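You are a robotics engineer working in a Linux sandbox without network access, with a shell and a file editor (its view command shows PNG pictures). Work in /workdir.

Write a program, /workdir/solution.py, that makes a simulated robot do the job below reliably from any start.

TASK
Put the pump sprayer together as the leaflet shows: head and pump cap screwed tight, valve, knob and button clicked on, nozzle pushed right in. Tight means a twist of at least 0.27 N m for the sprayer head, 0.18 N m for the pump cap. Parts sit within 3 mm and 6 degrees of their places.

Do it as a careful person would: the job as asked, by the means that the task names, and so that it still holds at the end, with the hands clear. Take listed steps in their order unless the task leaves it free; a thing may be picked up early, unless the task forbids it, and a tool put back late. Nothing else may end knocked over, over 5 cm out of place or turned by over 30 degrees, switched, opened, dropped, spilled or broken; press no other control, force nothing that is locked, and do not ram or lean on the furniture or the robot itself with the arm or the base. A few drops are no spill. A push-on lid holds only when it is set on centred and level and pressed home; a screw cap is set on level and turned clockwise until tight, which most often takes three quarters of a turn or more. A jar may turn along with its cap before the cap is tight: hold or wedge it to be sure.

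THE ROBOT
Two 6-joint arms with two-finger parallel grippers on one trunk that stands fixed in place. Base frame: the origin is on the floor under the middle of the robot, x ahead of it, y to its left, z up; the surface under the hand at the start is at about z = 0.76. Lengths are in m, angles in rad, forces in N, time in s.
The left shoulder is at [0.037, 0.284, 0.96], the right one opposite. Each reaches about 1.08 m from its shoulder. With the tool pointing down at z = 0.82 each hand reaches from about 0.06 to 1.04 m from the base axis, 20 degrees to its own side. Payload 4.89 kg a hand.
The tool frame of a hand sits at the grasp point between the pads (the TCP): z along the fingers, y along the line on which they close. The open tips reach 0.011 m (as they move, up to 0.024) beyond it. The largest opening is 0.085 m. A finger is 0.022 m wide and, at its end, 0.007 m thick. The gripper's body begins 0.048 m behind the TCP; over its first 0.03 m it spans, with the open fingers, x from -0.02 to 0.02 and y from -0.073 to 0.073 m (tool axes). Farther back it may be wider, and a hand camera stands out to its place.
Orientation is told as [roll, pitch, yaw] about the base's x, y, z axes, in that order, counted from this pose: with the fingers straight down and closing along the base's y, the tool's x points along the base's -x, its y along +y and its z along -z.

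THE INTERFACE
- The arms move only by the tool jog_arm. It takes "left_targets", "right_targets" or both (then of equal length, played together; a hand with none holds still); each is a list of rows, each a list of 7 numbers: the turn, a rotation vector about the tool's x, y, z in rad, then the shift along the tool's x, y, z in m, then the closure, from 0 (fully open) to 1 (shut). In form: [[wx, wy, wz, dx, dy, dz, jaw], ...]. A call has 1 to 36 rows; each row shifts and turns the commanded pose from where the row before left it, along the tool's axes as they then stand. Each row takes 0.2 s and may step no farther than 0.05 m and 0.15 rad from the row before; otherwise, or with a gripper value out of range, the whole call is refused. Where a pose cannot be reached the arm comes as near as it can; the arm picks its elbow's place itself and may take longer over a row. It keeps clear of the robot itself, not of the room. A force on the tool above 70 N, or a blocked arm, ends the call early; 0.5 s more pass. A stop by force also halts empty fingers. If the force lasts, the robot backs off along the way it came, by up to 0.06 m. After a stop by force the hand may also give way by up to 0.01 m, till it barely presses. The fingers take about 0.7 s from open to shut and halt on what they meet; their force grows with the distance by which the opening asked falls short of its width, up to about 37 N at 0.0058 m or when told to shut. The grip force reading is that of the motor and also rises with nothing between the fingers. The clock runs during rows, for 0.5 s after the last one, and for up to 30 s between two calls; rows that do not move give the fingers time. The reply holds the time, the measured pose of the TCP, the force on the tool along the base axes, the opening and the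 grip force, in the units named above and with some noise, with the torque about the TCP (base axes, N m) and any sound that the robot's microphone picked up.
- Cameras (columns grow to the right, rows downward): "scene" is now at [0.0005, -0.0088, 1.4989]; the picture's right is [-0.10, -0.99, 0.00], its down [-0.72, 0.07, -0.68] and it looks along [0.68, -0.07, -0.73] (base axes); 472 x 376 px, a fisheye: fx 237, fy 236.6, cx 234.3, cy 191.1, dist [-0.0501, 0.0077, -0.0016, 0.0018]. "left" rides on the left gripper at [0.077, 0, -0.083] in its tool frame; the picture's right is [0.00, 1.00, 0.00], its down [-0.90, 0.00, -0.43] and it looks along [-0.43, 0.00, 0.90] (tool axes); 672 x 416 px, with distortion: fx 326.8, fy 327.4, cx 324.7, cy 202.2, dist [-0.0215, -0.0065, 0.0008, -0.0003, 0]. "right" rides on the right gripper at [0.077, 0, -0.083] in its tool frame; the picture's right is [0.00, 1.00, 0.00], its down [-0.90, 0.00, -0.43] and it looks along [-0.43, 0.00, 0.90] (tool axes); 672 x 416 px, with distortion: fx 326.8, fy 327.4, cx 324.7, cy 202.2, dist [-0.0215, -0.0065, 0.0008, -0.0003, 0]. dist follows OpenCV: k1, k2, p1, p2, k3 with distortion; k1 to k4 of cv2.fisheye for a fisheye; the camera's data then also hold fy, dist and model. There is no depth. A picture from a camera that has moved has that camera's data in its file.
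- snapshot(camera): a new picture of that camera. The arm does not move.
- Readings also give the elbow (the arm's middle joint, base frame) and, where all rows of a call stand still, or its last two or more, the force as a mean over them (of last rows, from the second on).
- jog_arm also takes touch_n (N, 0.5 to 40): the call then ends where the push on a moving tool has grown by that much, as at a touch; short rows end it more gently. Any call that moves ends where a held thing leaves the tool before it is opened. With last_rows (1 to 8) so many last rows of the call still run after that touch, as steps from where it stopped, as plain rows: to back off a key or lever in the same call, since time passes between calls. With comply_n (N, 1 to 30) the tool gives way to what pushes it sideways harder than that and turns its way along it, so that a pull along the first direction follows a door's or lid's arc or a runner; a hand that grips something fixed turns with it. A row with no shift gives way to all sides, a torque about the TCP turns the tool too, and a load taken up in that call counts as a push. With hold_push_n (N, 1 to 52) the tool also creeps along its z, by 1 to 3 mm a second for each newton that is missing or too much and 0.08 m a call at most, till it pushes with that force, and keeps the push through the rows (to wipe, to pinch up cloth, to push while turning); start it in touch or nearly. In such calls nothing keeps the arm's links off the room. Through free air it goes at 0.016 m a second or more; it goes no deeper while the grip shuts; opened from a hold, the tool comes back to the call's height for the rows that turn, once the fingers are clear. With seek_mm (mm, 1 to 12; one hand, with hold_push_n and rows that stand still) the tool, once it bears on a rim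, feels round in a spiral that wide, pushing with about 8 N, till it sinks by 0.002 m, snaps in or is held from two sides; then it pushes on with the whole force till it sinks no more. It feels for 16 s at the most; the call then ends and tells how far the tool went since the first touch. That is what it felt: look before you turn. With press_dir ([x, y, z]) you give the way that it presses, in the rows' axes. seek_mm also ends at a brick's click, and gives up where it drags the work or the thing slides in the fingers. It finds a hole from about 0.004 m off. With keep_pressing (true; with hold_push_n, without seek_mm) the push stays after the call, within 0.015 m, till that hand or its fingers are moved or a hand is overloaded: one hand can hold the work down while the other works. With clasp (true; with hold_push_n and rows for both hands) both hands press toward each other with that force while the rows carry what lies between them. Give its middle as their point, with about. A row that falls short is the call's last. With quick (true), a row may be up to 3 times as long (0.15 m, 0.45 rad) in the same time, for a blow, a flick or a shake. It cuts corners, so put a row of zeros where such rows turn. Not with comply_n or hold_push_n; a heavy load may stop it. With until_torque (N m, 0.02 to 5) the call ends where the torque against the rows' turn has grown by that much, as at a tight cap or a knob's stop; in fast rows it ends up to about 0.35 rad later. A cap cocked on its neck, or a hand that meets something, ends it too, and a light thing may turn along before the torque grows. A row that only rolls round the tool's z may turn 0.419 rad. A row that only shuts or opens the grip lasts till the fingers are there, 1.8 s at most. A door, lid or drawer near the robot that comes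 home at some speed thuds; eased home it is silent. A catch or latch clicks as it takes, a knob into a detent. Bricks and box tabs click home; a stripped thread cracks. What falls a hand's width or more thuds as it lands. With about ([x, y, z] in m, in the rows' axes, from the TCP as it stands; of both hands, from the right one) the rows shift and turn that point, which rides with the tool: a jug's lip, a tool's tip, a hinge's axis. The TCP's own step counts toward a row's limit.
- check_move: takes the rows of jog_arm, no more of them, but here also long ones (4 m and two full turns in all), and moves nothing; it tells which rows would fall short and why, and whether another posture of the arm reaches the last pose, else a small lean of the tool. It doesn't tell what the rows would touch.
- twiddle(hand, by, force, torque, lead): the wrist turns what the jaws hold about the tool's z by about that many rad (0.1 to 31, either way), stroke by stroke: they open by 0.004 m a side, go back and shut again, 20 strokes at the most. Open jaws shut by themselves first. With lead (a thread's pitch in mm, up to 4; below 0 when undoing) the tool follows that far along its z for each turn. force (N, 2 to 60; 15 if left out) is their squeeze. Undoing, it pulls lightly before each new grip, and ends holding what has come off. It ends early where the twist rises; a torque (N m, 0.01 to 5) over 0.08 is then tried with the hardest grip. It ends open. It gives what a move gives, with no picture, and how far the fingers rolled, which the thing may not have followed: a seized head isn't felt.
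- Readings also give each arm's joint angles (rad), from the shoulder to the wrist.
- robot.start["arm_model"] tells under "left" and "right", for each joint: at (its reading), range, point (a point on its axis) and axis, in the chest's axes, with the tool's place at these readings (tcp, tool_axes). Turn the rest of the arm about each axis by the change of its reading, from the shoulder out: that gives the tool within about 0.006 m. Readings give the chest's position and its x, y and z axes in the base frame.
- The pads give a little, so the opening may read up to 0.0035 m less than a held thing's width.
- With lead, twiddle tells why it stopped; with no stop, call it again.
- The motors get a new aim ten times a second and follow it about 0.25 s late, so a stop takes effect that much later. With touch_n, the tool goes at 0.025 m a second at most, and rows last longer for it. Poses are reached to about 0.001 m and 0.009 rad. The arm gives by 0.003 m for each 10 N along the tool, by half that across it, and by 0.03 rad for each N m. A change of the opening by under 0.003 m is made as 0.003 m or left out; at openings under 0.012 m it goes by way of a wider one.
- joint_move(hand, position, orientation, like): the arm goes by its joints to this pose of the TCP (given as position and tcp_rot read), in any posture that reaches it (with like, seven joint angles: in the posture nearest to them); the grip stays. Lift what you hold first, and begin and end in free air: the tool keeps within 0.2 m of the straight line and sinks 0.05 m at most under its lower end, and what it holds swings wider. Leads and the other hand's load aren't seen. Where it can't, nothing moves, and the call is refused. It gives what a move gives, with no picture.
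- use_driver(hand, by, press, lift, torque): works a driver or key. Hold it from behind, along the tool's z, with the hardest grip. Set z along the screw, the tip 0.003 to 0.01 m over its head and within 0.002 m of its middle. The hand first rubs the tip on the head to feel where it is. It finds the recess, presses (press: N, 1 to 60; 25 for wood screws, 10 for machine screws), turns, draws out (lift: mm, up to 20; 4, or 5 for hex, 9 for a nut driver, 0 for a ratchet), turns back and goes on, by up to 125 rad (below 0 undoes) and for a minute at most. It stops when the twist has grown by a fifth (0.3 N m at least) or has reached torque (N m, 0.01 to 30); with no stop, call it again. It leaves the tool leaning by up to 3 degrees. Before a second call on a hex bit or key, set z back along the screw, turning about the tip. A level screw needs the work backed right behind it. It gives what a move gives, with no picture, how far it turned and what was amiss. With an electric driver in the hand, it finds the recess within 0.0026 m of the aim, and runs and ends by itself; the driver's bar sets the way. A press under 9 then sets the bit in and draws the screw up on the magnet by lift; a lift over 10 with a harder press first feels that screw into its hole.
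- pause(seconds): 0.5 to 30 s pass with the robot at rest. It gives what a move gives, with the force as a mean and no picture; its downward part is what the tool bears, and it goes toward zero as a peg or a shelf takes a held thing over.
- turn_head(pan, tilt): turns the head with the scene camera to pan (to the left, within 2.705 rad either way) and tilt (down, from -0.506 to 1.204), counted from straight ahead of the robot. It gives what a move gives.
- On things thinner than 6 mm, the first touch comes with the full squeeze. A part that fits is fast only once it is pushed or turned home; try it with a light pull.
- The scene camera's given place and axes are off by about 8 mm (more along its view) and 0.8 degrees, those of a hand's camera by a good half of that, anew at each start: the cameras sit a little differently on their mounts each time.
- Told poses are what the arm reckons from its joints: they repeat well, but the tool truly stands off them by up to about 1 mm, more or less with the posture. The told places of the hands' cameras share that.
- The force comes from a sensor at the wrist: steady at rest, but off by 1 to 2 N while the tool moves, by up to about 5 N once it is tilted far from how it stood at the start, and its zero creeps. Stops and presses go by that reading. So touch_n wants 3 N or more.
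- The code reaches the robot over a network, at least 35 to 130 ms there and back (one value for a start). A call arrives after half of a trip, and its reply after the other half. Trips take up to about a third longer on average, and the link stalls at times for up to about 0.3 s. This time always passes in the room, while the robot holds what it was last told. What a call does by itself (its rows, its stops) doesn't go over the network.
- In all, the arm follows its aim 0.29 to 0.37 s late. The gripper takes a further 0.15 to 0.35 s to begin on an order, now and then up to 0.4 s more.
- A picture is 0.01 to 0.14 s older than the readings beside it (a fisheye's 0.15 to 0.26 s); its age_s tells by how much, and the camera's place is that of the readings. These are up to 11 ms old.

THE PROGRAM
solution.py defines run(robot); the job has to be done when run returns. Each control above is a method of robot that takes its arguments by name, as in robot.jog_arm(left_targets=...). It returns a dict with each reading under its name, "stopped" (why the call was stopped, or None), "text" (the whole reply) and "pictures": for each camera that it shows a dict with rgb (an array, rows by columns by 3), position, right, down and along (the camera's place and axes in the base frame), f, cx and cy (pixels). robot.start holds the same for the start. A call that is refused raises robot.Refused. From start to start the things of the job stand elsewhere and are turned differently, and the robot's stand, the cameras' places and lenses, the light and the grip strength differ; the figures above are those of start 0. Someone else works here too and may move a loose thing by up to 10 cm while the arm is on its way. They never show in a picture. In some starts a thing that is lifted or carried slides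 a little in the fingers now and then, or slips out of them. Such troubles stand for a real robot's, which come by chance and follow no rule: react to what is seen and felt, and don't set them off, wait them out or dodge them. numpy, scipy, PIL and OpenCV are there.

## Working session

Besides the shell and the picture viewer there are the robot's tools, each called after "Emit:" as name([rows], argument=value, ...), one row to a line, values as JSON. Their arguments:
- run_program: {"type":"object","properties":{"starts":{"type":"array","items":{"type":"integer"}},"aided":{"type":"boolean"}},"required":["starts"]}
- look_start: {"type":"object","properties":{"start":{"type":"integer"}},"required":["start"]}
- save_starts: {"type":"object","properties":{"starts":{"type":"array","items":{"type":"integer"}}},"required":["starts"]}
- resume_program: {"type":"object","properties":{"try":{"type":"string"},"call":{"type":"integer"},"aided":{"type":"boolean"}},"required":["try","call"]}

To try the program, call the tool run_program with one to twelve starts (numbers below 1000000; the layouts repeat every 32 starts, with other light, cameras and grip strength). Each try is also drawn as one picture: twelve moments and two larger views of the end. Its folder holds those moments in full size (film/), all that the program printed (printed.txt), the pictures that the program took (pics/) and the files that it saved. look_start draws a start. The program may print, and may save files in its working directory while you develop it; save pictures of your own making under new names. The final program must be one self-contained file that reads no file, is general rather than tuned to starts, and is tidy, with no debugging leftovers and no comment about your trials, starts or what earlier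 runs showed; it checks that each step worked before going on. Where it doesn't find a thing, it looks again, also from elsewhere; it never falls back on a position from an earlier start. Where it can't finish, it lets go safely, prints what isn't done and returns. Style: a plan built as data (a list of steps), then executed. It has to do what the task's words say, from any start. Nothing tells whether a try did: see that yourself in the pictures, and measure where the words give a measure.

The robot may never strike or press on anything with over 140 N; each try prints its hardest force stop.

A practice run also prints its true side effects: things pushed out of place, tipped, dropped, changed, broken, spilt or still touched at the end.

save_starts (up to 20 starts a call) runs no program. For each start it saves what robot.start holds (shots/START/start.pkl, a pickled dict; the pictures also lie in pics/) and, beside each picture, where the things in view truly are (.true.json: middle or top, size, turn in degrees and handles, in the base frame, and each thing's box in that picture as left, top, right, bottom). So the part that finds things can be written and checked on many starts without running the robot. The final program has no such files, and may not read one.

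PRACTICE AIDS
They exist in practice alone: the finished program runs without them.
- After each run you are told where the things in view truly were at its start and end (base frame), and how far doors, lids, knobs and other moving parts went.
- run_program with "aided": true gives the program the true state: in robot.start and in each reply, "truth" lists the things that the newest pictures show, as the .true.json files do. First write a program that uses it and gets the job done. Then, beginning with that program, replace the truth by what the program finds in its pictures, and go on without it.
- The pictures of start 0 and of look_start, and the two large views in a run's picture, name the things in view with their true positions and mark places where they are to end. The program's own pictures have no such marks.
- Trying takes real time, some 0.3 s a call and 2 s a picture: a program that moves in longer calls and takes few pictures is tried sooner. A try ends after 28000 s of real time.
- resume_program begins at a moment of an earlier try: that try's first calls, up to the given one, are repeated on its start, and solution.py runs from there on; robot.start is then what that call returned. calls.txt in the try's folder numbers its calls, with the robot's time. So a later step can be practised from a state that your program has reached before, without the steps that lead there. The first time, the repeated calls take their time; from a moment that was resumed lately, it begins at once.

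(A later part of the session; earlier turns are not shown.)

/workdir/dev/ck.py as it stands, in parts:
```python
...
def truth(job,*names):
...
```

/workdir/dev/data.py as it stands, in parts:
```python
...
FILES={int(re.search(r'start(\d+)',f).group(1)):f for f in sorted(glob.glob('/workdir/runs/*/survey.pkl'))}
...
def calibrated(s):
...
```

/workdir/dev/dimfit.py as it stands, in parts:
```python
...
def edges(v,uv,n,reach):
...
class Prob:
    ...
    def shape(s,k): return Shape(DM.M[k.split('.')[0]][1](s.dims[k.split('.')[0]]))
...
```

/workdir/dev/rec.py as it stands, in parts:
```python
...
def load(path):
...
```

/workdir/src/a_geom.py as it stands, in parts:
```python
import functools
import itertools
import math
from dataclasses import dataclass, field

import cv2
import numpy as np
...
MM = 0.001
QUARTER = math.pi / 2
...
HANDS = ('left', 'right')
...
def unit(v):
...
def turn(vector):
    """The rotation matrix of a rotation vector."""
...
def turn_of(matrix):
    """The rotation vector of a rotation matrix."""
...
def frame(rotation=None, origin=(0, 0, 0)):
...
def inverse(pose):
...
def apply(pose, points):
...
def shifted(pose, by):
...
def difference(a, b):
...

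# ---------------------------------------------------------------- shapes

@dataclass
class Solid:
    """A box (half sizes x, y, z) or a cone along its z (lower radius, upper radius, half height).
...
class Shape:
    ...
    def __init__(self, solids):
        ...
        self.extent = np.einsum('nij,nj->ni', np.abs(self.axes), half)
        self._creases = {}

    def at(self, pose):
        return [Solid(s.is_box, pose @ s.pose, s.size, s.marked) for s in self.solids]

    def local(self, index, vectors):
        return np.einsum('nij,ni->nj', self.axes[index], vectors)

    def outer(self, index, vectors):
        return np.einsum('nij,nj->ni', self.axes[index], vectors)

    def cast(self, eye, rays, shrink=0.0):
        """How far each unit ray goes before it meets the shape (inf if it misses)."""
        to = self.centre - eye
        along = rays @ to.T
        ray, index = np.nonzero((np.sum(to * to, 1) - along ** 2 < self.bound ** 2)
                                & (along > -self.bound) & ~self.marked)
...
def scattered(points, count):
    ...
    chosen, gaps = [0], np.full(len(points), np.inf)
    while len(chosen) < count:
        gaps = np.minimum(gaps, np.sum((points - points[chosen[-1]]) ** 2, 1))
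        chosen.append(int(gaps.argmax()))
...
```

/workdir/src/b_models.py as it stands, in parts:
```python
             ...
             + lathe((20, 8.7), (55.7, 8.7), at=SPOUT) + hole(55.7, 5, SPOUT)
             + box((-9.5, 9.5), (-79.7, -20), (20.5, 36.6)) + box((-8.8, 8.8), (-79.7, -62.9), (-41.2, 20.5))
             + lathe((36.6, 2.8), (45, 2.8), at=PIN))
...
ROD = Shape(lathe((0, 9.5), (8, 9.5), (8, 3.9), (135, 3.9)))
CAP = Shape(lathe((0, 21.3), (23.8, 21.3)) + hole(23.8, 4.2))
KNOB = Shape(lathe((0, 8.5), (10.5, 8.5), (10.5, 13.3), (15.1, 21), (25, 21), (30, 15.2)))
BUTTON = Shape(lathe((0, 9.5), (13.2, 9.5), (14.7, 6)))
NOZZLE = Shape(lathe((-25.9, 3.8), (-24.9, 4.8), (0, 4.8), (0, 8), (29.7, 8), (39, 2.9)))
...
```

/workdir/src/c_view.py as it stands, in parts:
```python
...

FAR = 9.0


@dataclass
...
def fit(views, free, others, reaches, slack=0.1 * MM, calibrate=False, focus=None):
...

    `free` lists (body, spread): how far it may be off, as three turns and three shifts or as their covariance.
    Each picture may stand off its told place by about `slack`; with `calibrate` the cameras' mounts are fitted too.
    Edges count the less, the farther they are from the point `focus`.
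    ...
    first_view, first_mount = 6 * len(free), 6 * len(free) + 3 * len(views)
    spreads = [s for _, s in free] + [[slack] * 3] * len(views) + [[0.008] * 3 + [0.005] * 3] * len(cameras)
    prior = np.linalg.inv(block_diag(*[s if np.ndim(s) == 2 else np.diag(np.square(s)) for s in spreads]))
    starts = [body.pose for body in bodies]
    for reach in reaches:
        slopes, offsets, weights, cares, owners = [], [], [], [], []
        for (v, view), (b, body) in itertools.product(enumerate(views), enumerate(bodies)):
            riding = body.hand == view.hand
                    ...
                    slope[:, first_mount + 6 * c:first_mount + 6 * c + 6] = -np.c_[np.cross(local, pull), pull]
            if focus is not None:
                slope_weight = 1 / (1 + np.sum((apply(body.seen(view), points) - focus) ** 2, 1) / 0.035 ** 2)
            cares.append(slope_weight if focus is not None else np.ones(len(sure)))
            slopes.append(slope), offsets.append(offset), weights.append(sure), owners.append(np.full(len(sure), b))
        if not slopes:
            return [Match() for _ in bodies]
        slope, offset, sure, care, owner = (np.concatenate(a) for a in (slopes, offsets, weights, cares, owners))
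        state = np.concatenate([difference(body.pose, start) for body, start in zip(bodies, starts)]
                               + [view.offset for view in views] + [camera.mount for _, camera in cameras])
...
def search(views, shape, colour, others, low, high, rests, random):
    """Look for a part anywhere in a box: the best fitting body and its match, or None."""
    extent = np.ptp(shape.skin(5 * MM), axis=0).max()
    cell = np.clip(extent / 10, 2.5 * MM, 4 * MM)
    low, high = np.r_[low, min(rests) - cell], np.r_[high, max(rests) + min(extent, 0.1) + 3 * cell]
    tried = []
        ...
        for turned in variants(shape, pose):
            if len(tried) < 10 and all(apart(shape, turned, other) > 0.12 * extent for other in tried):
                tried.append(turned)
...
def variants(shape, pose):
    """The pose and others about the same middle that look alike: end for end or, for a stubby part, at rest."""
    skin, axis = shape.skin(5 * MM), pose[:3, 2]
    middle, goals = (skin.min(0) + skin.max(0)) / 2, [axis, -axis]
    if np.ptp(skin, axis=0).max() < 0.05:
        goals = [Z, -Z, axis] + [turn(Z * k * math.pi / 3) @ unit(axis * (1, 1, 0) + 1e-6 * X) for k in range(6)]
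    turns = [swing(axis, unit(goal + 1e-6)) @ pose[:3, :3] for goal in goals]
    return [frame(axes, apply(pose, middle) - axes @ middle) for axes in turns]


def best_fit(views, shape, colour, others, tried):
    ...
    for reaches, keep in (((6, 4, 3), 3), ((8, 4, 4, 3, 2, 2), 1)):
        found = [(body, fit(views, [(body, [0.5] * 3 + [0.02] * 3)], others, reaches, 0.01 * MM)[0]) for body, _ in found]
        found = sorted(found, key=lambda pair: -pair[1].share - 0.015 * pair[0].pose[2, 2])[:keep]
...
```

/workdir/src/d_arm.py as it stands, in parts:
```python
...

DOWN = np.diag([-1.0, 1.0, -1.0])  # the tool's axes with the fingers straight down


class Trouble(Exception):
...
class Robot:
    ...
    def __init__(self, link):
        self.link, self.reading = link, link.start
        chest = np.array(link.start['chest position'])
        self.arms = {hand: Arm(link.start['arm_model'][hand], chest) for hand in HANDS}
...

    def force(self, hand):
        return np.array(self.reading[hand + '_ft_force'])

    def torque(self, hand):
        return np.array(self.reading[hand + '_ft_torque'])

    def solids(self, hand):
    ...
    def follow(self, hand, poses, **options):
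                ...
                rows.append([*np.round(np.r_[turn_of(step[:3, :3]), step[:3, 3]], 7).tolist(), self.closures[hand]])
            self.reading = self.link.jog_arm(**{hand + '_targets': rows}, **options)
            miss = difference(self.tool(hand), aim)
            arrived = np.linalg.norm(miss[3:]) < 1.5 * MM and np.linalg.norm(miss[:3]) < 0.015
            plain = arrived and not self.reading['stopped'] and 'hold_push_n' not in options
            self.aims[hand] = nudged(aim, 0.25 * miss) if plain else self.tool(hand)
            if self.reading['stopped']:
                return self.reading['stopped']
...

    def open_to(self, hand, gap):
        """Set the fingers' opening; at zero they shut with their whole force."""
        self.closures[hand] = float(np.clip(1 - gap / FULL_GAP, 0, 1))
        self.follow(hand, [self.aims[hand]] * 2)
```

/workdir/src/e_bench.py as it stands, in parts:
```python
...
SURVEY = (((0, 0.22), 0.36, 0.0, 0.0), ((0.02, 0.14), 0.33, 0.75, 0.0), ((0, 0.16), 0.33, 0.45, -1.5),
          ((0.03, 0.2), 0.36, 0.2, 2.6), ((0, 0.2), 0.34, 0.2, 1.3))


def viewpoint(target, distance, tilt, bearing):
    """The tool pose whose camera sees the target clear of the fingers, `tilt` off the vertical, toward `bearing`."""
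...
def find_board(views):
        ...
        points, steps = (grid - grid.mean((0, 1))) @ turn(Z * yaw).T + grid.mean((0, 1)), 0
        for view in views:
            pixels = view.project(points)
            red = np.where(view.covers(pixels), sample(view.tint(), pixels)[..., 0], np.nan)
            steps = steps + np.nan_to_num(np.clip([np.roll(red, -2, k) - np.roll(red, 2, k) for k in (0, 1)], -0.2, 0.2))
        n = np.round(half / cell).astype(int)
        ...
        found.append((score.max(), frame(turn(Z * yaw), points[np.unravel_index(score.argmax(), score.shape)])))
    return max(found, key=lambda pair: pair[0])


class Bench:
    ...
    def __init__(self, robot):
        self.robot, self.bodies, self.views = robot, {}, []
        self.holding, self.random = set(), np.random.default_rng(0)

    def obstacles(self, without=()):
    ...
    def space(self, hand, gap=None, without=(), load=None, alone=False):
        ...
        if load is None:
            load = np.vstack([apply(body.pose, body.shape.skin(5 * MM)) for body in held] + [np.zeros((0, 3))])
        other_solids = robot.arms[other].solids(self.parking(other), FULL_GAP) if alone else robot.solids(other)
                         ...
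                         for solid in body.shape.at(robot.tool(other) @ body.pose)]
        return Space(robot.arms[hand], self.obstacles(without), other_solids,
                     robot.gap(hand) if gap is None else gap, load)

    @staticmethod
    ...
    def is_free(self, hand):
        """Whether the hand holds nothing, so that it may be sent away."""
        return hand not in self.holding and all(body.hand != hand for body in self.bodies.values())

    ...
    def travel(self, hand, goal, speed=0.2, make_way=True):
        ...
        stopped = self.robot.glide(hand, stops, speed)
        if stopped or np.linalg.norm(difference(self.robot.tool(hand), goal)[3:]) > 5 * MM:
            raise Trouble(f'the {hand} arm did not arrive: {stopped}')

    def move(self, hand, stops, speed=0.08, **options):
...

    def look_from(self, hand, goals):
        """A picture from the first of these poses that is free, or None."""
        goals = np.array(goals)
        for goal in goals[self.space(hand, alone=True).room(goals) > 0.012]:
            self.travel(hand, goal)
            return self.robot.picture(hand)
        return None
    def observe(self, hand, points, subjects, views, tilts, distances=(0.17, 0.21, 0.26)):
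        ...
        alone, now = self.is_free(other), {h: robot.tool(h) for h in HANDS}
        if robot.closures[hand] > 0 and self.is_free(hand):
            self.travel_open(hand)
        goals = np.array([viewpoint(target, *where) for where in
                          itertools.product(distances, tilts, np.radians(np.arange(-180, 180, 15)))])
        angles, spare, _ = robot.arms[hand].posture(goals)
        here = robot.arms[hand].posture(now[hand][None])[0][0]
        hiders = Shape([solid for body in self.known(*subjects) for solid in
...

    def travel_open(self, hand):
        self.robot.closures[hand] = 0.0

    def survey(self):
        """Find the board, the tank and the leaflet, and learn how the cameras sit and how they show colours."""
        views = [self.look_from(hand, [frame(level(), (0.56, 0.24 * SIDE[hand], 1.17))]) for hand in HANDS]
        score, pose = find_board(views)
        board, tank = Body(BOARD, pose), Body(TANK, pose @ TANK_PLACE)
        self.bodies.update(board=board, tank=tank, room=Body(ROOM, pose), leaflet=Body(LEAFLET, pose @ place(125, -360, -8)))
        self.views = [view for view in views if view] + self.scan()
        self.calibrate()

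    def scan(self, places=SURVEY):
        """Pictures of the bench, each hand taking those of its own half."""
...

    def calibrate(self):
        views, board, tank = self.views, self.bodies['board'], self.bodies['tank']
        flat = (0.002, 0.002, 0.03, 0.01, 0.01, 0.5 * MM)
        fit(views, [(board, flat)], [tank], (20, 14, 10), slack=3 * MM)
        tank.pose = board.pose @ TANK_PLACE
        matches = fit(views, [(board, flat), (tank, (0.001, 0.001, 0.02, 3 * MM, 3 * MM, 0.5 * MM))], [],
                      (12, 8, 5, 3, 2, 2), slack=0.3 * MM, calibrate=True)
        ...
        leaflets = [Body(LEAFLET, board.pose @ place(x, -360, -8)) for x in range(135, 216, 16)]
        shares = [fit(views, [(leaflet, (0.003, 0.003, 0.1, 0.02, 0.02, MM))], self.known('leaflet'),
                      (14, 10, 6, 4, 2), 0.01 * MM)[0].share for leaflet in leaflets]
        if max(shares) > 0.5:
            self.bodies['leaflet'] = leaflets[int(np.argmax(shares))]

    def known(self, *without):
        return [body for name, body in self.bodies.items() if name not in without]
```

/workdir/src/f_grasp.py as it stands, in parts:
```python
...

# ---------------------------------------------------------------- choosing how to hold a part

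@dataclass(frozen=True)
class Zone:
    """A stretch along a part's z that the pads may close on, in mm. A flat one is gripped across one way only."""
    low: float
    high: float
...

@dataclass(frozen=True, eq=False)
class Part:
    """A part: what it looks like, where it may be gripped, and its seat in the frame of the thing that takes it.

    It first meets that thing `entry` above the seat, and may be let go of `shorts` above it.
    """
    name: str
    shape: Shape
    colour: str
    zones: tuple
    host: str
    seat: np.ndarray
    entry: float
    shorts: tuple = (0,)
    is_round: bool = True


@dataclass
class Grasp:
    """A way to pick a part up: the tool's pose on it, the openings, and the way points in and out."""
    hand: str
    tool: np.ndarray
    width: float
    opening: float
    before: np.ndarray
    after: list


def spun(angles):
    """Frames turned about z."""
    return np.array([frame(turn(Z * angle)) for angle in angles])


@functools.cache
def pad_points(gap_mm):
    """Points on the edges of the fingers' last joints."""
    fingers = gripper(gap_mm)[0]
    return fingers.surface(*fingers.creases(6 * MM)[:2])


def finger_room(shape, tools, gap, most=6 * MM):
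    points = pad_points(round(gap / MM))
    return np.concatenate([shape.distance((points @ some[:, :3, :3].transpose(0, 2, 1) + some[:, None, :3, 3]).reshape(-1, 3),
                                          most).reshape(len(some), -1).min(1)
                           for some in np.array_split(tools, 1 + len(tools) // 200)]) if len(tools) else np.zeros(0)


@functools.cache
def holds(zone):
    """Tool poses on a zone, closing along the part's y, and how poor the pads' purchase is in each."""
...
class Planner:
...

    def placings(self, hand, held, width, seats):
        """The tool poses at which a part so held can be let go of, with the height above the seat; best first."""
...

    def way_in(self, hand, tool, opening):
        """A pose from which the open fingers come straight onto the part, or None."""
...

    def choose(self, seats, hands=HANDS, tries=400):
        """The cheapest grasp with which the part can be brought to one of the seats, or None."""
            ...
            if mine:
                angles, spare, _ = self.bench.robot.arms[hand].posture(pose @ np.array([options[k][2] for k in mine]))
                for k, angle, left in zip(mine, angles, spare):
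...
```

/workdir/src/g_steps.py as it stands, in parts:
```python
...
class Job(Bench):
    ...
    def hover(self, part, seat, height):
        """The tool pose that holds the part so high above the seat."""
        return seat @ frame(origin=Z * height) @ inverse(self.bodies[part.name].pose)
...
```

```bash
cd /workdir && df -h . | tail -1 && cp -r src src_old && python - <<'EOF'
def edit(path,*pairs):
    s=open(path).read()
    for a,b in pairs:
        assert s.count(a)==1,(path,a,s.count(a))
        s=s.replace(a,b)
    open(path,'w').write(s)
edit('src/a_geom.py',
("import functools\nimport itertools\nimport math\n","import functools\nimport heapq\nimport itertools\nimport math\nimport re\n"),
("from dataclasses import dataclass, field\n","from dataclasses import dataclass, field, replace\n"),
('''

# ---------------------------------------------------------------- shapes
''','''

def spun(angles):
    """Frames turned about z."""
    return np.array([frame(turn(Z * angle)) for angle in angles])


def aligned(pose, direction, pivot=(0, 0, 0)):
    """The pose turned about a point of its own until its z has that direction."""
    axes = swing(pose[:3, 2], unit(direction + 1e-6)) @ pose[:3, :3]
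    return frame(axes, apply(pose, pivot) - axes @ pivot)


def doubt(turns, shifts, lever=(0, 0, 0), axes=np.eye(3)):
    """The covariance of a pose that may be off by so much along these axes, turning about a point `lever` short of it."""
    mix = np.block([[axes, 0 * axes], [np.cross(axes.T, lever).T, axes]])
    return mix @ np.diag(np.square(np.r_[np.ones(3) * turns, np.ones(3) * shifts])) @ mix.T


# ---------------------------------------------------------------- shapes
'''),
('''        self._creases = {}

''','''        self._creases = {}

    @functools.cached_property
    def hull(self):
        """Some points on the surface, enough to tell the shape's bulk."""
        return self.skin(4 * MM)

    @property
    def middle(self):
        return (self.hull.min(0) + self.hull.max(0)) / 2

    @property
    def length(self):
        return np.ptp(self.hull, axis=0).max()

'''),
("""    while len(chosen) < count:
""","""    for _ in range(count - 1):
"""))
edit('src/b_models.py',
("CAP = Shape(lathe((0, 21.3), (23.8, 21.3)) + hole(23.8, 4.2))","CAP = Shape(lathe((0, 21.3), (23.8, 21.3)) + hole(23.8, 4.5) + hole(0, 17.3))"),
("(25, 21), (30, 15.2)))","(25, 21), (30, 15.2)) + hole(0, 4.3))"),
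("(13.2, 9.5), (14.7, 6)))","(13.2, 9.5), (14.7, 6)) + hole(0, 3.2))"),
("(-79.7, -62.9), (-41.2, 20.5))","(-80, -62.5), (-42, 20.5))"))
edit('src/c_view.py',
('''    `free` lists (body, spread): how far it may be off, as three turns and three shifts or as their covariance.
''','''    `free` lists each body with the doubt about its pose.
'''),
('''    spreads = [s for _, s in free] + [[slack] * 3] * len(views) + [[0.008] * 3 + [0.005] * 3] * len(cameras)
    prior = np.linalg.inv(block_diag(*[s if np.ndim(s) == 2 else np.diag(np.square(s)) for s in spreads]))
    starts = [body.pose for body in bodies]
''','''    prior = np.linalg.inv(block_diag(*[d for _, d in free], slack ** 2 * np.eye(3 * len(views)),
                                     *[doubt(0.008, 5 * MM)] * len(cameras)))
    starts = [body.pose for body in bodies]
    for view in views:
        view.offset = np.zeros(3)
'''),
('''            if focus is not None:
                slope_weight = 1 / (1 + np.sum((apply(body.seen(view), points) - focus) ** 2, 1) / 0.035 ** 2)
            cares.append(slope_weight if focus is not None else np.ones(len(sure)))
            slopes.append(slope), offsets.append(offset), weights.append(sure), owners.append(np.full(len(sure), b))
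        if not slopes:
            return [Match() for _ in bodies]
        slope, offset, sure, care, owner = (np.concatenate(a) for a in (slopes, offsets, weights, cares, owners))
''','''            edges.append((slope, offset, sure, apply(body.seen(view), points), np.full(len(sure), b)))
        if not edges:
            return [Match() for _ in bodies]
        slope, offset, sure, spot, owner = (np.concatenate(column) for column in zip(*edges))
        care = 1 if focus is None else 1 / (1 + np.sum((spot - focus) ** 2, 1) / 0.035 ** 2)
'''),
("        slopes, offsets, weights, cares, owners = [], [], [], [], []\n","        edges = []\n"),
("    extent = np.ptp(shape.skin(5 * MM), axis=0).max()\n    cell = np.clip(extent / 10,","    cell = np.clip(shape.length / 10,"),
("max(rests) + min(extent, 0.1) + 3 * cell]","max(rests) + min(shape.length, 0.1) + 3 * cell]"),
("> 0.12 * extent for other","> 0.12 * shape.length for other"),
('''    skin, axis = shape.skin(5 * MM), pose[:3, 2]
    middle, goals = (skin.min(0) + skin.max(0)) / 2, [axis, -axis]
    if np.ptp(skin, axis=0).max() < 0.05:
        goals = [Z, -Z, axis] + [turn(Z * k * math.pi / 3) @ unit(axis * (1, 1, 0) + 1e-6 * X) for k in range(6)]
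    turns = [swing(axis, unit(goal + 1e-6)) @ pose[:3, :3] for goal in goals]
    return [frame(axes, apply(pose, middle) - axes @ middle) for axes in turns]
''','''    axis = pose[:3, 2]
    goals = [axis, -axis]
    if shape.length < STUBBY:
        goals = [Z, -Z, axis] + [turn(Z * k * math.pi / 3) @ unit(axis * (1, 1, 0) + 1e-6 * X) for k in range(6)]
    return [aligned(pose, goal, shape.middle) for goal in goals]
'''),
("[(body, [0.5] * 3 + [0.02] * 3)]","[(body, doubt(0.5, 0.02))]"),
("FAR = 9.0\n","FAR = 9.0\nSTUBBY = 0.05  # the outline of a part shorter than this tells little of how it is turned\n"))
edit('src/d_arm.py',
("        self.link, self.reading = link, link.start\n","        self.link, self.reading, self.sounds = link, link.start, []\n"),
("""            self.reading = self.link.jog_arm(**{hand + '_targets': rows}, **options)
""","""            try:
                self.reading = self.link.jog_arm(**{hand + '_targets': rows}, **options)
            except self.link.Refused as refusal:
                raise Trouble(f'a move was refused: {refusal}') from None
            self.sounds += re.findall(r'heard: (.*)', self.reading['text'])
"""),
('''    def force(self, hand):
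        return np.array(self.reading[hand + '_ft_force'])

    def torque(self, hand):
        return np.array(self.reading[hand + '_ft_torque'])
''','''    def force(self, hand):  #DEV
        return np.array(self.reading[hand + '_ft_force'])  #DEV
  #DEV
    def twist(self, hand):
        """The torque against a clockwise turn about the vertical."""
        return self.reading[hand + '_ft_torque'][2]

    def wrist_left(self, hand, tool):
        """How far the wrist can still turn the tool clockwise."""
        return self.arms[hand].posture(tool[None])[0][0, 3] + WRIST_RANGE
'''),
("  # the tool's axes with the fingers straight down\n","  # the tool's axes with the fingers straight down\nWRIST_RANGE = 2.85\n"),
('''    def open_to(self, hand, gap):
        """Set the fingers' opening; at zero they shut with their whole force."""
        self.closures[hand] = float(np.clip(1 - gap / FULL_GAP, 0, 1))
        self.follow(hand, [self.aims[hand]] * 2)
''','''    def order_gap(self, hand, gap):
        """Have the fingers go to this opening with the next move; at zero they shut with their whole force."""
        self.closures[hand] = float(np.clip(1 - gap / FULL_GAP, 0, 1))

    def open_to(self, hand, gap):
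        self.order_gap(hand, gap)
        self.follow(hand, [self.aims[hand]] * 3)

    def push(self, hand, way, force, **options):
        """Push for a moment along a direction of the base frame."""
        return self.follow(hand, [self.aims[hand]] * 6, hold_push_n=force,
                           press_dir=(way @ self.aims[hand][:3, :3]).tolist(), **options)
'''))
edit('src/e_bench.py',
("    return max(found, key=lambda pair: pair[0])\n","    return max(found, key=lambda pair: pair[0])[1]\n"),
("score, pose = find_board(views)","pose = find_board(views)"),
('''          ((0.03, 0.2), 0.36, 0.2, 2.6), ((0, 0.2), 0.34, 0.2, 1.3))
''','''          ((0.03, 0.2), 0.36, 0.2, 2.6), ((0, 0.2), 0.34, 0.2, 1.3))
WIDER_SURVEY = (((0, 0.42), 0.38, 0.1, 0.0), ((0, 0.4), 0.36, 0.6, 0.8), ((0.2, 0.3), 0.42, 0.4, 0.0),
                ((0.18, 0.08), 0.4, 0.35, -1.0), ((-0.06, 0.05), 0.33, 0.5, -0.6), ((0.1, 0.04), 0.36, 0.5, -2.0))
'''),
('''        self.robot, self.bodies, self.views = robot, {}, []
        self.holding, self.random = set(), np.random.default_rng(0)
''','''        self.robot, self.bodies, self.random = robot, {}, np.random.default_rng(0)
        self.steadying = None  # the hand that holds the sprayer still

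    def known(self, *without):
        return [body for name, body in self.bodies.items() if name not in without]

    def pose_of(self, name):
        body = self.bodies[name]
        return self.robot.tool(body.hand) @ body.pose if body.hand else body.pose
'''),
('''
    def known(self, *without):
        return [body for name, body in self.bodies.items() if name not in without]
''' if False else '''            self.bodies['leaflet'] = leaflets[int(np.argmax(shares))]

    def known(self, *without):
        return [body for name, body in self.bodies.items() if name not in without]
''','''            self.bodies['leaflet'] = leaflets[int(np.argmax(shares))]
'''),
("apply(body.pose, body.shape.skin(5 * MM)) for body in held]","apply(body.pose, body.shape.hull[::2]) for body in held]"),
('''        return Space(robot.arms[hand], self.obstacles(without), other_solids,
                     robot.gap(hand) if gap is None else gap, load)
''','''        if gap is None:
            gap = max(robot.gap(hand), (1 - robot.closures[hand]) * FULL_GAP)
        return Space(robot.arms[hand], self.obstacles(without), other_solids, gap, load)
'''),
("return hand not in self.holding and all(","return hand != self.steadying and all("),
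('''        if stopped or np.linalg.norm(difference(self.robot.tool(hand), goal)[3:]) > 5 * MM:
            raise Trouble(f'the {hand} arm did not arrive: {stopped}')
''','''        if not stopped and np.linalg.norm(difference(self.robot.tool(hand), goal)[3:]) > 3 * MM:
            stopped = self.robot.glide(hand, [goal], speed / 2)
        if stopped or np.linalg.norm(difference(self.robot.tool(hand), goal)[3:]) > 5 * MM:
            raise Trouble(f'the {hand} arm did not arrive: {stopped}')
'''),
('''    def look_from(self, hand, goals):
''','''    def back_out(self, hand):
        """Take an empty hand out from among the things, by the straight way that has most room."""
        space, tool = self.space(hand), self.robot.aims[hand]
        if space.room(tool[None])[0] < 0.015:
            ends = [shifted(tool, length * way) for length in (0.055, 0.03)
                    for way in (-tool[:3, 2], unit(Z - tool[:3, 2]), Z)]
            rooms = [space.room(space.arm.between(tool, end, 0.006)[1:]) for end in ends]
            scores = [min(room.min(), 2 * MM) + 0.05 * room[-1] - 0.1 * MM * k for k, room in enumerate(rooms)]
            self.move(hand, [ends[int(np.argmax(scores))]])

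    def look_from(self, hand, goals):
'''),
('''        goals = np.array(goals)
        for goal in goals[self.space(hand, alone=True).room(goals) > 0.012]:
''','''        goals = np.array(goals)
        self.robot.order_gap(hand, FULL_GAP)
        for goal in goals[self.space(hand, alone=True).room(goals) > 0.012]:
'''),
('''        if robot.closures[hand] > 0 and self.is_free(hand):
            self.travel_open(hand)
''','''        robot.order_gap(hand, FULL_GAP)
'''),
('''        angles, spare, _ = robot.arms[hand].posture(goals)
        here =''','''        for view in views:
            goals = goals[unit(goals[:, :3] @ CAMERA[:, 3] - target) @ unit(view.pose[:3, 3] - target) < 0.94]
        angles, spare, _ = robot.arms[hand].posture(goals)
        here ='''),
('''    def travel_open(self, hand):
        self.robot.closures[hand] = 0.0

''',''),
('''        """Find the board, the tank and the leaflet, and learn how the cameras sit and how they show colours."""
''','''        """Find the board, the tank and the leaflet, and learn how the cameras sit. Returns the pictures."""
'''),
('''        self.views = [view for view in views if view] + self.scan()
        self.calibrate()
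''','''        views += self.scan(SURVEY)
        self.calibrate(views)
        return views
'''),
("def scan(self, places=SURVEY):","def scan(self, places):"),
('''    def calibrate(self):
        views, board, tank = self.views, self.bodies['board'], self.bodies['tank']
        flat = (0.002, 0.002, 0.03, 0.01, 0.01, 0.5 * MM)
''','''    def calibrate(self, views):
        board, tank = self.bodies['board'], self.bodies['tank']
        flat = doubt((0.002, 0.002, 0.03), (0.01, 0.01, 0.5 * MM))
'''),
("(tank, (0.001, 0.001, 0.02, 3 * MM, 3 * MM, 0.5 * MM))]","(tank, doubt((0.001, 0.001, 0.02), (3 * MM, 3 * MM, 0.5 * MM)))]"),
("[(leaflet, (0.003, 0.003, 0.1, 0.02, 0.02, MM))]","[(leaflet, doubt((0.003, 0.003, 0.1), (0.02, 0.02, MM)))]"),
)
s=open('src/f_grasp.py').read()
a=s.index("@dataclass(frozen=True, eq=False)\nclass Part"); b=s.index("@dataclass\nclass Grasp")
s=s[:a]+'''@dataclass(frozen=True, eq=False)
class Part:
    """A part of the sprayer. Heights are in m and count from its seat, along the seat's z."""
    name: str
    shape: Shape
    colour: str
    zones: tuple
    host: str                   # the thing that takes it
    seat: np.ndarray            # its place in the host's frame
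    entry: float                # the height at which it first meets the sprayer
    catch: float = 0            # the height at which it stays when it is only set on
    shorts: tuple = (0,)        # heights at which it may be let go of, the best first
    rests: tuple = (ON_SIDE,)   # the turns with which it can be laid on the board
    stand: np.ndarray = None    # the holder on the board in which it comes
    over: str = None            # a thing that it is threaded over
    start_yaw: float = None     # for a part that is not round: how it is best turned when it is set on


@dataclass
class Goal:
    """The poses to which a part may be brought: it comes from `way`, for `entry` at least, and stops `shorts` before."""
    poses: np.ndarray
    way: np.ndarray
    entry: float
    shorts: tuple


'''+s[b:]
s=s.replace('''def spun(angles):
    """Frames turned about z."""
    return np.array([frame(turn(Z * angle)) for angle in angles])


''','')
s=s.replace('''how to hold a part

''','''how to hold a part

UPRIGHT, ON_SIDE = (0, 0, 0), (0, QUARTER, 0)


''')
a=s.index("    def placings("); b=s.index("    def way_in(")
s=s[:a]+'''    def placing(self, hand, held, width, goal):
        """The best of the goal's poses for a part so held, and how short of it the hand must stop; or None."""
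        arm, (angles, spare, _) = self.bench.robot.arms[hand], self.bench.robot.arms[hand].posture(goal.poses @ held)
        usable = (spare > 0.15) & ((goal.poses @ held)[:, 2, 2] < 0.3)
        poses, angles = goal.poses[usable], angles[usable]
        for short in goal.shorts:
            tools = frame(origin=goal.way * short) @ poses @ held
            room = np.minimum(*(finger_room(self.things, tools, width + play) for play in (0, LEAST_PLAY)))
            costs = 0.6 * angles[:, 2] ** 2 + 0.1 * angles[:, 3] ** 2 + 0.3 * angles[:, 1] + 2 * MM / np.maximum(room, 1e-6)
            for i in [i for i in np.argsort(costs) if room[i] > 0.4 * MM][:5]:
                above = [shifted(tools[i], goal.way * (goal.entry - short + 0.03) * k) for k in (0.15, 0.5, 1)]
                if self.room(hand, width + LEAST_PLAY, [tools[i], tools[i] @ place(z=-30)] + above).min() > 0.4 * MM:
                    return poses[i], short
        return None

'''.replace("arm, (angles, spare, _) = self.bench.robot.arms[hand], self.bench","angles, spare, _ = self.bench")+s[b:]
s=s.replace("UPRIGHT, ON_SIDE = (0, 0, 0), (0, QUARTER, 0)\n","UPRIGHT, ON_SIDE = (0, 0, 0), (0, QUARTER, 0)\nLEAST_PLAY = 6 * MM  # by which the fingers must open to let go\n")
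a=s.index("    def choose(")
s=s[:a]+'''    def options(self, pose, hands, whim):
        """(cost, hand, tool pose in the part's frame, width, opening) of the grips that an arm can reach."""
        candidates = [(cost, grip @ flip, *gaps) for cost, grip, *gaps in self.candidates(pose)
                      for flip in spun((0, math.pi))]
        for hand in hands if candidates else ():
            angles, spare, _ = self.bench.robot.arms[hand].posture(pose @ np.array([c[1] for c in candidates]))
            bias = -0.6 * SIDE[hand] * pose[1, 3] + whim * self.bench.random.random()
            liked = unit(self.bench.random.normal(size=3))
            for (cost, grip, *gaps), angle, left in zip(candidates, angles, spare):
                if left > 0.12:
                    yield cost + bias + 0.03 * angle[3] ** 2 + 0.05 / left + whim * liked @ grip[:3, 2], hand, grip, *gaps

    def choose(self, goal, hands=HANDS, whim=0.0, tries=500):
        """The cheapest grasp with which the part can be brought to the goal, or None; a whim varies the choice."""
        pose, placings = self.bench.bodies[self.part.name].pose, {}
        queue = sorted((cost, k, False, rest) for k, (cost, *rest) in enumerate(self.options(pose, hands, whim)))
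        while queue and tries:
            cost, k, priced, (hand, grip, width, opening) = heapq.heappop(queue)
            tool, telling = pose @ grip, grip[2] if self.part.start_yaw is None else grip[:3].ravel()
            key = (hand, width, *np.round([*telling, math.hypot(*grip[:2, 3])], 4))
            if priced:
                before = self.way_in(hand, tool, opening)
                after = self.way_out(hand, tool, width) if before is not None else None
                if after:
                    self.cost, self.short = cost, placings[key][1]  #DEV
                    return Grasp(hand, tool, width, opening, before, after)
            elif placings.get(key, True):
                tries -= 1
                if min(self.room(hand, gap, [tool])[0] for gap in (width, opening)) > 0.8 * MM:
                    if key not in placings:
                        placings[key] = self.placing(hand, grip, width, goal)
                    if placings[key]:
                        drop = placings[key][1] - goal.shorts[0]
                        heapq.heappush(queue, (cost + 20 * drop, k, True, (hand, grip, width, opening)))
        return None


PARTS = {part.name: part for part in (
    Part('head', HEAD, 'blue', (Zone(16, 39, 53.6), Zone(0, 15.8, 58.6, cost=0.1), Zone(-20, 10, 16.8, -71.3, 0, 0.5),
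                                Zone(20.5, 36.6, 20, -48, QUARTER, 0.8)),
         'tank', place(z=129.1), 16.3 * MM, 7.5 * MM, (7.5 * MM,), ((-0.43, 0, 0), ON_SIDE, (0, -QUARTER, 0)),
         start_yaw=math.radians(-10)),
    Part('nozzle', NOZZLE, 'yellow', (Zone(0, 29.7, 16), Zone(8, 22, 16), Zone(17, 29.7, 16)),
         'head', SPOUT @ place(z=55.7), 26 * MM, 0, (0, 10 * MM), stand=NOZZLE_PLACE),
    Part('knob', KNOB, 'red', (Zone(15, 25, 42),), 'rod', place(z=123), 12 * MM, 2 * MM, rests=(UPRIGHT, ON_SIDE)),
    Part('button', BUTTON, 'yellow', (Zone(0, 13.2, 19),),
         'head', PIN @ place(z=38), 7 * MM, 3.3 * MM, (0, 3 * MM), (UPRIGHT, ON_SIDE)),
    Part('valve', VALVE, 'red', (Zone(0, 11, 15.8),), 'tank', BOSS @ place(z=117.4), 8.2 * MM, 6.5 * MM, (0, 3 * MM)),
    Part('cap', CAP, 'black', (Zone(0, 23.8, 42.6),),
         'head', place(z=43.5), 57 * MM, 6.2 * MM, (6.2 * MM,), (UPRIGHT, ON_SIDE), over='rod'),
    Part('barrel', BARREL, 'grey', (Zone(-9.5, 0, 32), Zone(-34, -11, 24.2), Zone(-55, -33, 24.2, cost=0.4)),
         'head', place(z=60.5), 168.5 * MM, 0, tuple(np.array([0, 6, 12, 20, 28, 38, 48]) * MM)),
    Part('rod', ROD, None, (Zone(112, 135, 7.8),), 'barrel', place(z=-95), 95 * MM, stand=ROD_PLACE))}
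'''
open('src/f_grasp.py','w').write(s)
EOF
sed -n 1,30p src/f_grasp.py >/dev/null; python -c "
import sys; sys.path[:0]=['src']
import f_grasp"
```

```text
/dev/vda        252G  4.1G   78G   5% /
```

```bash
cd /workdir && git init -q 2>/dev/null; rm src/g_steps.py; cat > src/g_find.py <<'EOF'
from f_grasp import *


def note(*words): pass  #DEV


# ---------------------------------------------------------------- keeping track of the parts

SURE, FAIR = 0.55, 0.45  # the share of its outline that must show for a part to be found, and to be still there
SIDE_VIEWS = (0.8, 1.05, 1.3)


class Finder(Bench):
    """Finds the parts: on the bench, in a hand and on the sprayer."""

    def __init__(self, robot):
        super().__init__(robot)
        self.mounted = set()

    def seat_of(self, part):
        return self.bodies[part.host].pose @ part.seat

    def offset_of(self, part, seat=None):
        """How a part stands to its seat: its height above it, how far it is off its axis, and its tilt."""
        pose = inverse(self.seat_of(part) if seat is None else seat) @ self.pose_of(part.name)
        return pose[2, 3], math.hypot(*pose[:2, 3]), math.acos(np.clip(pose[2, 2], -1, 1))

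    def is_on(self, part):
        """Whether the part is on its seat, though perhaps not yet home."""
        if part.name not in self.bodies or self.bodies[part.name].hand:
            return False
        height, aside, tilt = self.offset_of(part)
        return -5 * MM < height < max(part.catch, part.shorts[-1]) + 3 * MM and aside < 4 * MM and tilt < 0.15

    def visible_points(self, name):
        """Points on a part, without those that lie inside something else."""
        points = apply(self.pose_of(name), scattered(self.bodies[name].shape.hull, 60))
        outside = Shape(self.obstacles((name,))).distance(points) > -MM
        return points[outside] if outside.sum() > 3 else points

    def nearer_hand(self, name):
        return 'left' if self.pose_of(name)[1, 3] > self.bodies['tank'].pose[1, 3] else 'right'

    def look_at(self, hand, points, name, tilts, views=()):
        """These views and two more of the points, which belong to the named thing."""
        views, distances = list(views), np.array([0.16, 0.2, 0.25]) + 0.4 * np.ptp(points, axis=0).max()
        for _ in range(2):
            view = self.observe(hand, points, (name,), views, tilts, distances)
            views += [view] if view else []
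        return views

    def refit(self, views, name, trials, reaches=(8, 4, 3, 2, 2), hosts=(), **options):
        """Fit a part, with the things it is to meet, from each (pose, doubt, bonus); keep the best and return its match."""
        bodies, results = [self.bodies[n] for n in (name, *hosts)], []
        starts = [aligned(host.pose, Z) for host in bodies[1:]]
        for pose, spread, bonus in trials:
            for body, start in zip(bodies, [pose] + starts):
                body.pose = start
            free = [(bodies[0], spread)] + [(host, doubt((0.004, 0.004, 0.02), MM)) for host in bodies[1:]]
            match = fit(views, free, self.known(name, *hosts), reaches, **options)[0]
            results.append((match.share + bonus, match, [body.pose for body in bodies]))
        note('  refit', name, len(views), ' '.join('%.2f/%d' % (r[1].share, r[1].count) for r in results))  #DEV
        _, match, poses = max(results, key=lambda result: result[0])
        for body, pose in zip(bodies, poses):
            body.pose = pose
        return match

    def loose_doubt(self, name):
        body = self.bodies[name]
        return doubt(0.3, 0.01, -body.pose[:3, :3] @ body.shape.middle)

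    def settle(self, views, name):
        """Fit a loose part, taking a stubby one to rest flat on the board or the table if the pictures allow that."""
        body = self.bodies[name]
        match = self.refit(views, name, [(body.pose, self.loose_doubt(name), 0)])
        axis = body.pose[:3, 2]
        flat = max((Z, -Z, unit(axis * (1, 1, 0))), key=lambda direction: direction @ axis)
        pose = aligned(body.pose, flat, body.shape.middle)
        sink = min(self.levels() - apply(pose, body.shape.hull)[:, 2].min(), key=abs)
        if body.shape.length < STUBBY and flat @ axis > 0.96 and abs(sink) < 3 * MM:
            resting = doubt((0.004, 0.004, 0.3), (5 * MM, 5 * MM, 0.4 * MM))
            match = self.refit(views, name, [(shifted(pose, sink * Z), resting, 0.05), (body.pose, doubt(0.02, MM), 0)],
                               (4, 3, 2, 2))
        return match

    def levels(self):
        return self.bodies['board'].pose[2, 3] - np.array([0, 8 * MM])

    def take_stock(self, views, reach=(0.24, 0.5), again=()):
        """Check in pictures of the whole bench that the loose parts lie where they did, and search for the others."""
        board = self.bodies['board'].pose
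        loose = [part for part in PARTS.values() if part.name not in self.mounted]
        for part in loose:
            if part.name not in self.bodies and part.stand is not None:
                self.bodies[part.name] = Body(part.shape, board @ part.stand, part.colour)
                if self.refit(views, part.name, [(board @ part.stand, doubt(0.03, MM), 0)], (3, 2, 2)).share < FAIR:
                    del self.bodies[part.name]
            elif part.name in self.bodies:
                trial = (self.bodies[part.name].pose, doubt(0.05, 2 * MM), 0)
                match = self.refit(views, part.name, [trial], (4, 3, 2))
                if match.share < FAIR and (match.count > 30 or part.name in again):
                    del self.bodies[part.name]
        for part in loose:
            if part.name not in self.bodies:
                self.search_for(part, views, board[:2, 3] - (0.2, reach[1]), board[:2, 3] + reach, self.levels())

    def search_for(self, part, views, low, high, rests):
        body, match = search(views, part.shape, part.colour or 'black', self.known(part.name), low, high, rests, self.random)
        note(' search', part.name, '%.2f/%d' % (match.share, match.count), body and body.pose[:3, 2:].T)  #DEV
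        if match.share > SURE:
            self.bodies[part.name] = replace(body, colour=part.colour)

    def find(self, part):
        """Look for a part whose place is in doubt: on the sprayer if it was near that, then on and round the board."""
        tank = self.bodies['tank'].pose[:3, 3]
        if part.name in self.bodies:
            away = self.pose_of(part.name)[:3, 3] - tank
            if away[2] > 0.08 and math.hypot(*away[:2]) < 0.12 and self.find_on_sprayer(part):
                return
        self.bodies.pop(part.name, None)
        views = self.scan(SURVEY)
        self.take_stock(views)
        if part.name not in self.bodies:
            self.take_stock(views + self.scan(WIDER_SURVEY), (0.4, 0.6))
        if part.name not in self.bodies:
            raise Trouble(f'the {part.name} is nowhere to be seen')

    def find_on_sprayer(self, part):
        """Look whether a part is on its seat or has come to lie near it."""
        body, seat = self.bodies[part.name], self.seat_of(part)
        own = seat @ frame(aligned(inverse(seat) @ body.pose, Z)[:3, :3])
        body.pose = own @ frame(origin=Z * part.catch)
        views = [view for hand in HANDS for view in self.look_at(hand, self.visible_points(part.name), part.name, SIDE_VIEWS)]
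        heights = np.unique([0, part.catch, *part.shorts, min(part.entry, 0.05)])
        spread = doubt(0.1, (1.5 * MM, 1.5 * MM, 5 * MM), axes=seat[:3, :3])
        match = self.refit(views, part.name, [(own @ frame(origin=Z * h), spread, 0) for h in heights], slack=0.4 * MM)
        if match.share < SURE:
            del self.bodies[part.name]
            tank = self.bodies['tank'].pose[:3, 3]
            self.search_for(part, views, tank[:2] - 0.11, tank[:2] + 0.11, tank[2] + np.arange(0.1, 0.21, 0.01))
        return part.name in self.bodies

    def look_closely(self, part):
        """Measure where a loose part lies. Returns the pictures."""
        name, hand = part.name, self.nearer_hand(part.name)
        self.park(OTHER[hand])
        views, body = self.look_at(hand, self.visible_points(name), name, (0.25, 0.5, 0.75)), self.bodies[name]
        if body.shape.length < STUBBY:
            self.refit(views, name, [(body.pose, self.loose_doubt(name), 0)])
            trials = [(pose, doubt(0.3, 0.01), 0.02 * pose[2, 2]) for pose in variants(body.shape, body.pose)]
            self.refit(views, name, [(body.pose, doubt(0.3, 0.01), 0.04 + 0.02 * body.pose[2, 2])] + trials, (8, 4, 3, 2))
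        if self.settle(views, name).share < FAIR:
            raise Trouble(f'the {name} is not where it was')
        note(' lies', name, body.pose[:3, 3] * 1e3, 'tilt %.1f' % math.degrees(math.acos(min(1, body.pose[2, 2]))))  #DEV
        return views

    def held_trials(self, name):
        """First poses for a held part: it may be where it was gripped, or have slid between the pads."""
        pose = self.bodies[name].pose
        lever = pose[:3, 3] - (0, 0, 0.012)
        return [(pose, doubt((0.015, 0.03, 0.015), (MM, 0.6 * MM, MM), lever), 0.04),
                (pose, doubt((0.05, 0.3, 0.05), (6 * MM, 1.5 * MM, 6 * MM), lever), 0)]

    def see_in_hand(self, name):
        """Look at a held part with that hand's camera, and tell whether it is there."""
        body = self.bodies[name]
        views, pose, trials = [self.robot.picture(body.hand)], body.pose, self.held_trials(name)
        match = self.refit(views, name, trials)
        if match.share < SURE + 0.1:
            down = -self.robot.tool(body.hand)[2, :3] * (1, 0, 1)
            slides = [shifted(frame(turn(Y * pitch), Z * 0.012) @ shifted(pose, -Z * 0.012), down * slide)
                      for pitch in (0, -0.3, 0.3) for slide in (0, 5 * MM, 10 * MM, 16 * MM)]
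            match = self.refit(views, name, [(body.pose, trials[0][1], 0.08)] + [(s, trials[1][1], 0) for s in slides],
                               (14, 8, 4, 3, 2))
        note(' in hand', name, difference(body.pose, pose) * 1e3)  #DEV
        return match.share > FAIR or match.count < 15

    def inspect(self, part):
        """Look at a part that has been put on the sprayer. Returns how high above its seat it stands."""
        body, seat, points = self.bodies[part.name], self.seat_of(part), self.visible_points(part.name)
        views = self.look_at(self.nearer_hand(part.name), points, part.name, SIDE_VIEWS)
        own = seat @ frame(aligned(inverse(seat) @ body.pose, Z)[:3, :3])
        spread = doubt((0.03, 0.03, 0.1), (MM, MM, 4 * MM), axes=seat[:3, :3])
        trials = [(own @ frame(origin=Z * height), spread, 0) for height in {0, part.catch}]
        match = self.refit(views, part.name, trials, hosts=(part.host,), slack=0.3 * MM, focus=points.mean(0))
        note(' inspect', part.name, np.array(self.offset_of(part)) * (1e3, 1e3, 57.3))  #DEV
        if match.share < FAIR or not self.is_on(part):
            raise Trouble(f'the {part.name} is not on its seat')
        return self.offset_of(part)[0]
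EOF
cat > src/h_hand.py <<'EOF'
from g_find import *


# ---------------------------------------------------------------- handling the parts

ALL_ROUND = spun(np.radians(np.arange(0, 360, 15)))


class Handler(Finder):
    """Picks the parts up, lays them down and sets them on the sprayer."""

    def __init__(self, robot):
        super().__init__(robot)
        self.whim = 0.0  # grows with each failure, so that another grasp is tried

    def seatings(self, part):
        """The goals that lead onto a part's seat, the best first."""
        seat = self.seat_of(part)
        turns = [ALL_ROUND] if part.start_yaw is None else [spun([part.start_yaw]), ALL_ROUND[[-4, -3, -2, 0, 1, 2]], ALL_ROUND]
        return [Goal(seat @ some, seat[:3, 2], part.entry, part.shorts) for some in turns]

    def resting_places(self, part):
        """Goals on the free stretches of the board, one for each way in which the part can rest."""
        board, here = self.bodies['board'].pose, self.pose_of(part.name)[:2, 3]
        things = Shape([s for body in self.known(part.name) if not body.hand for s in body.shape.at(body.pose)])
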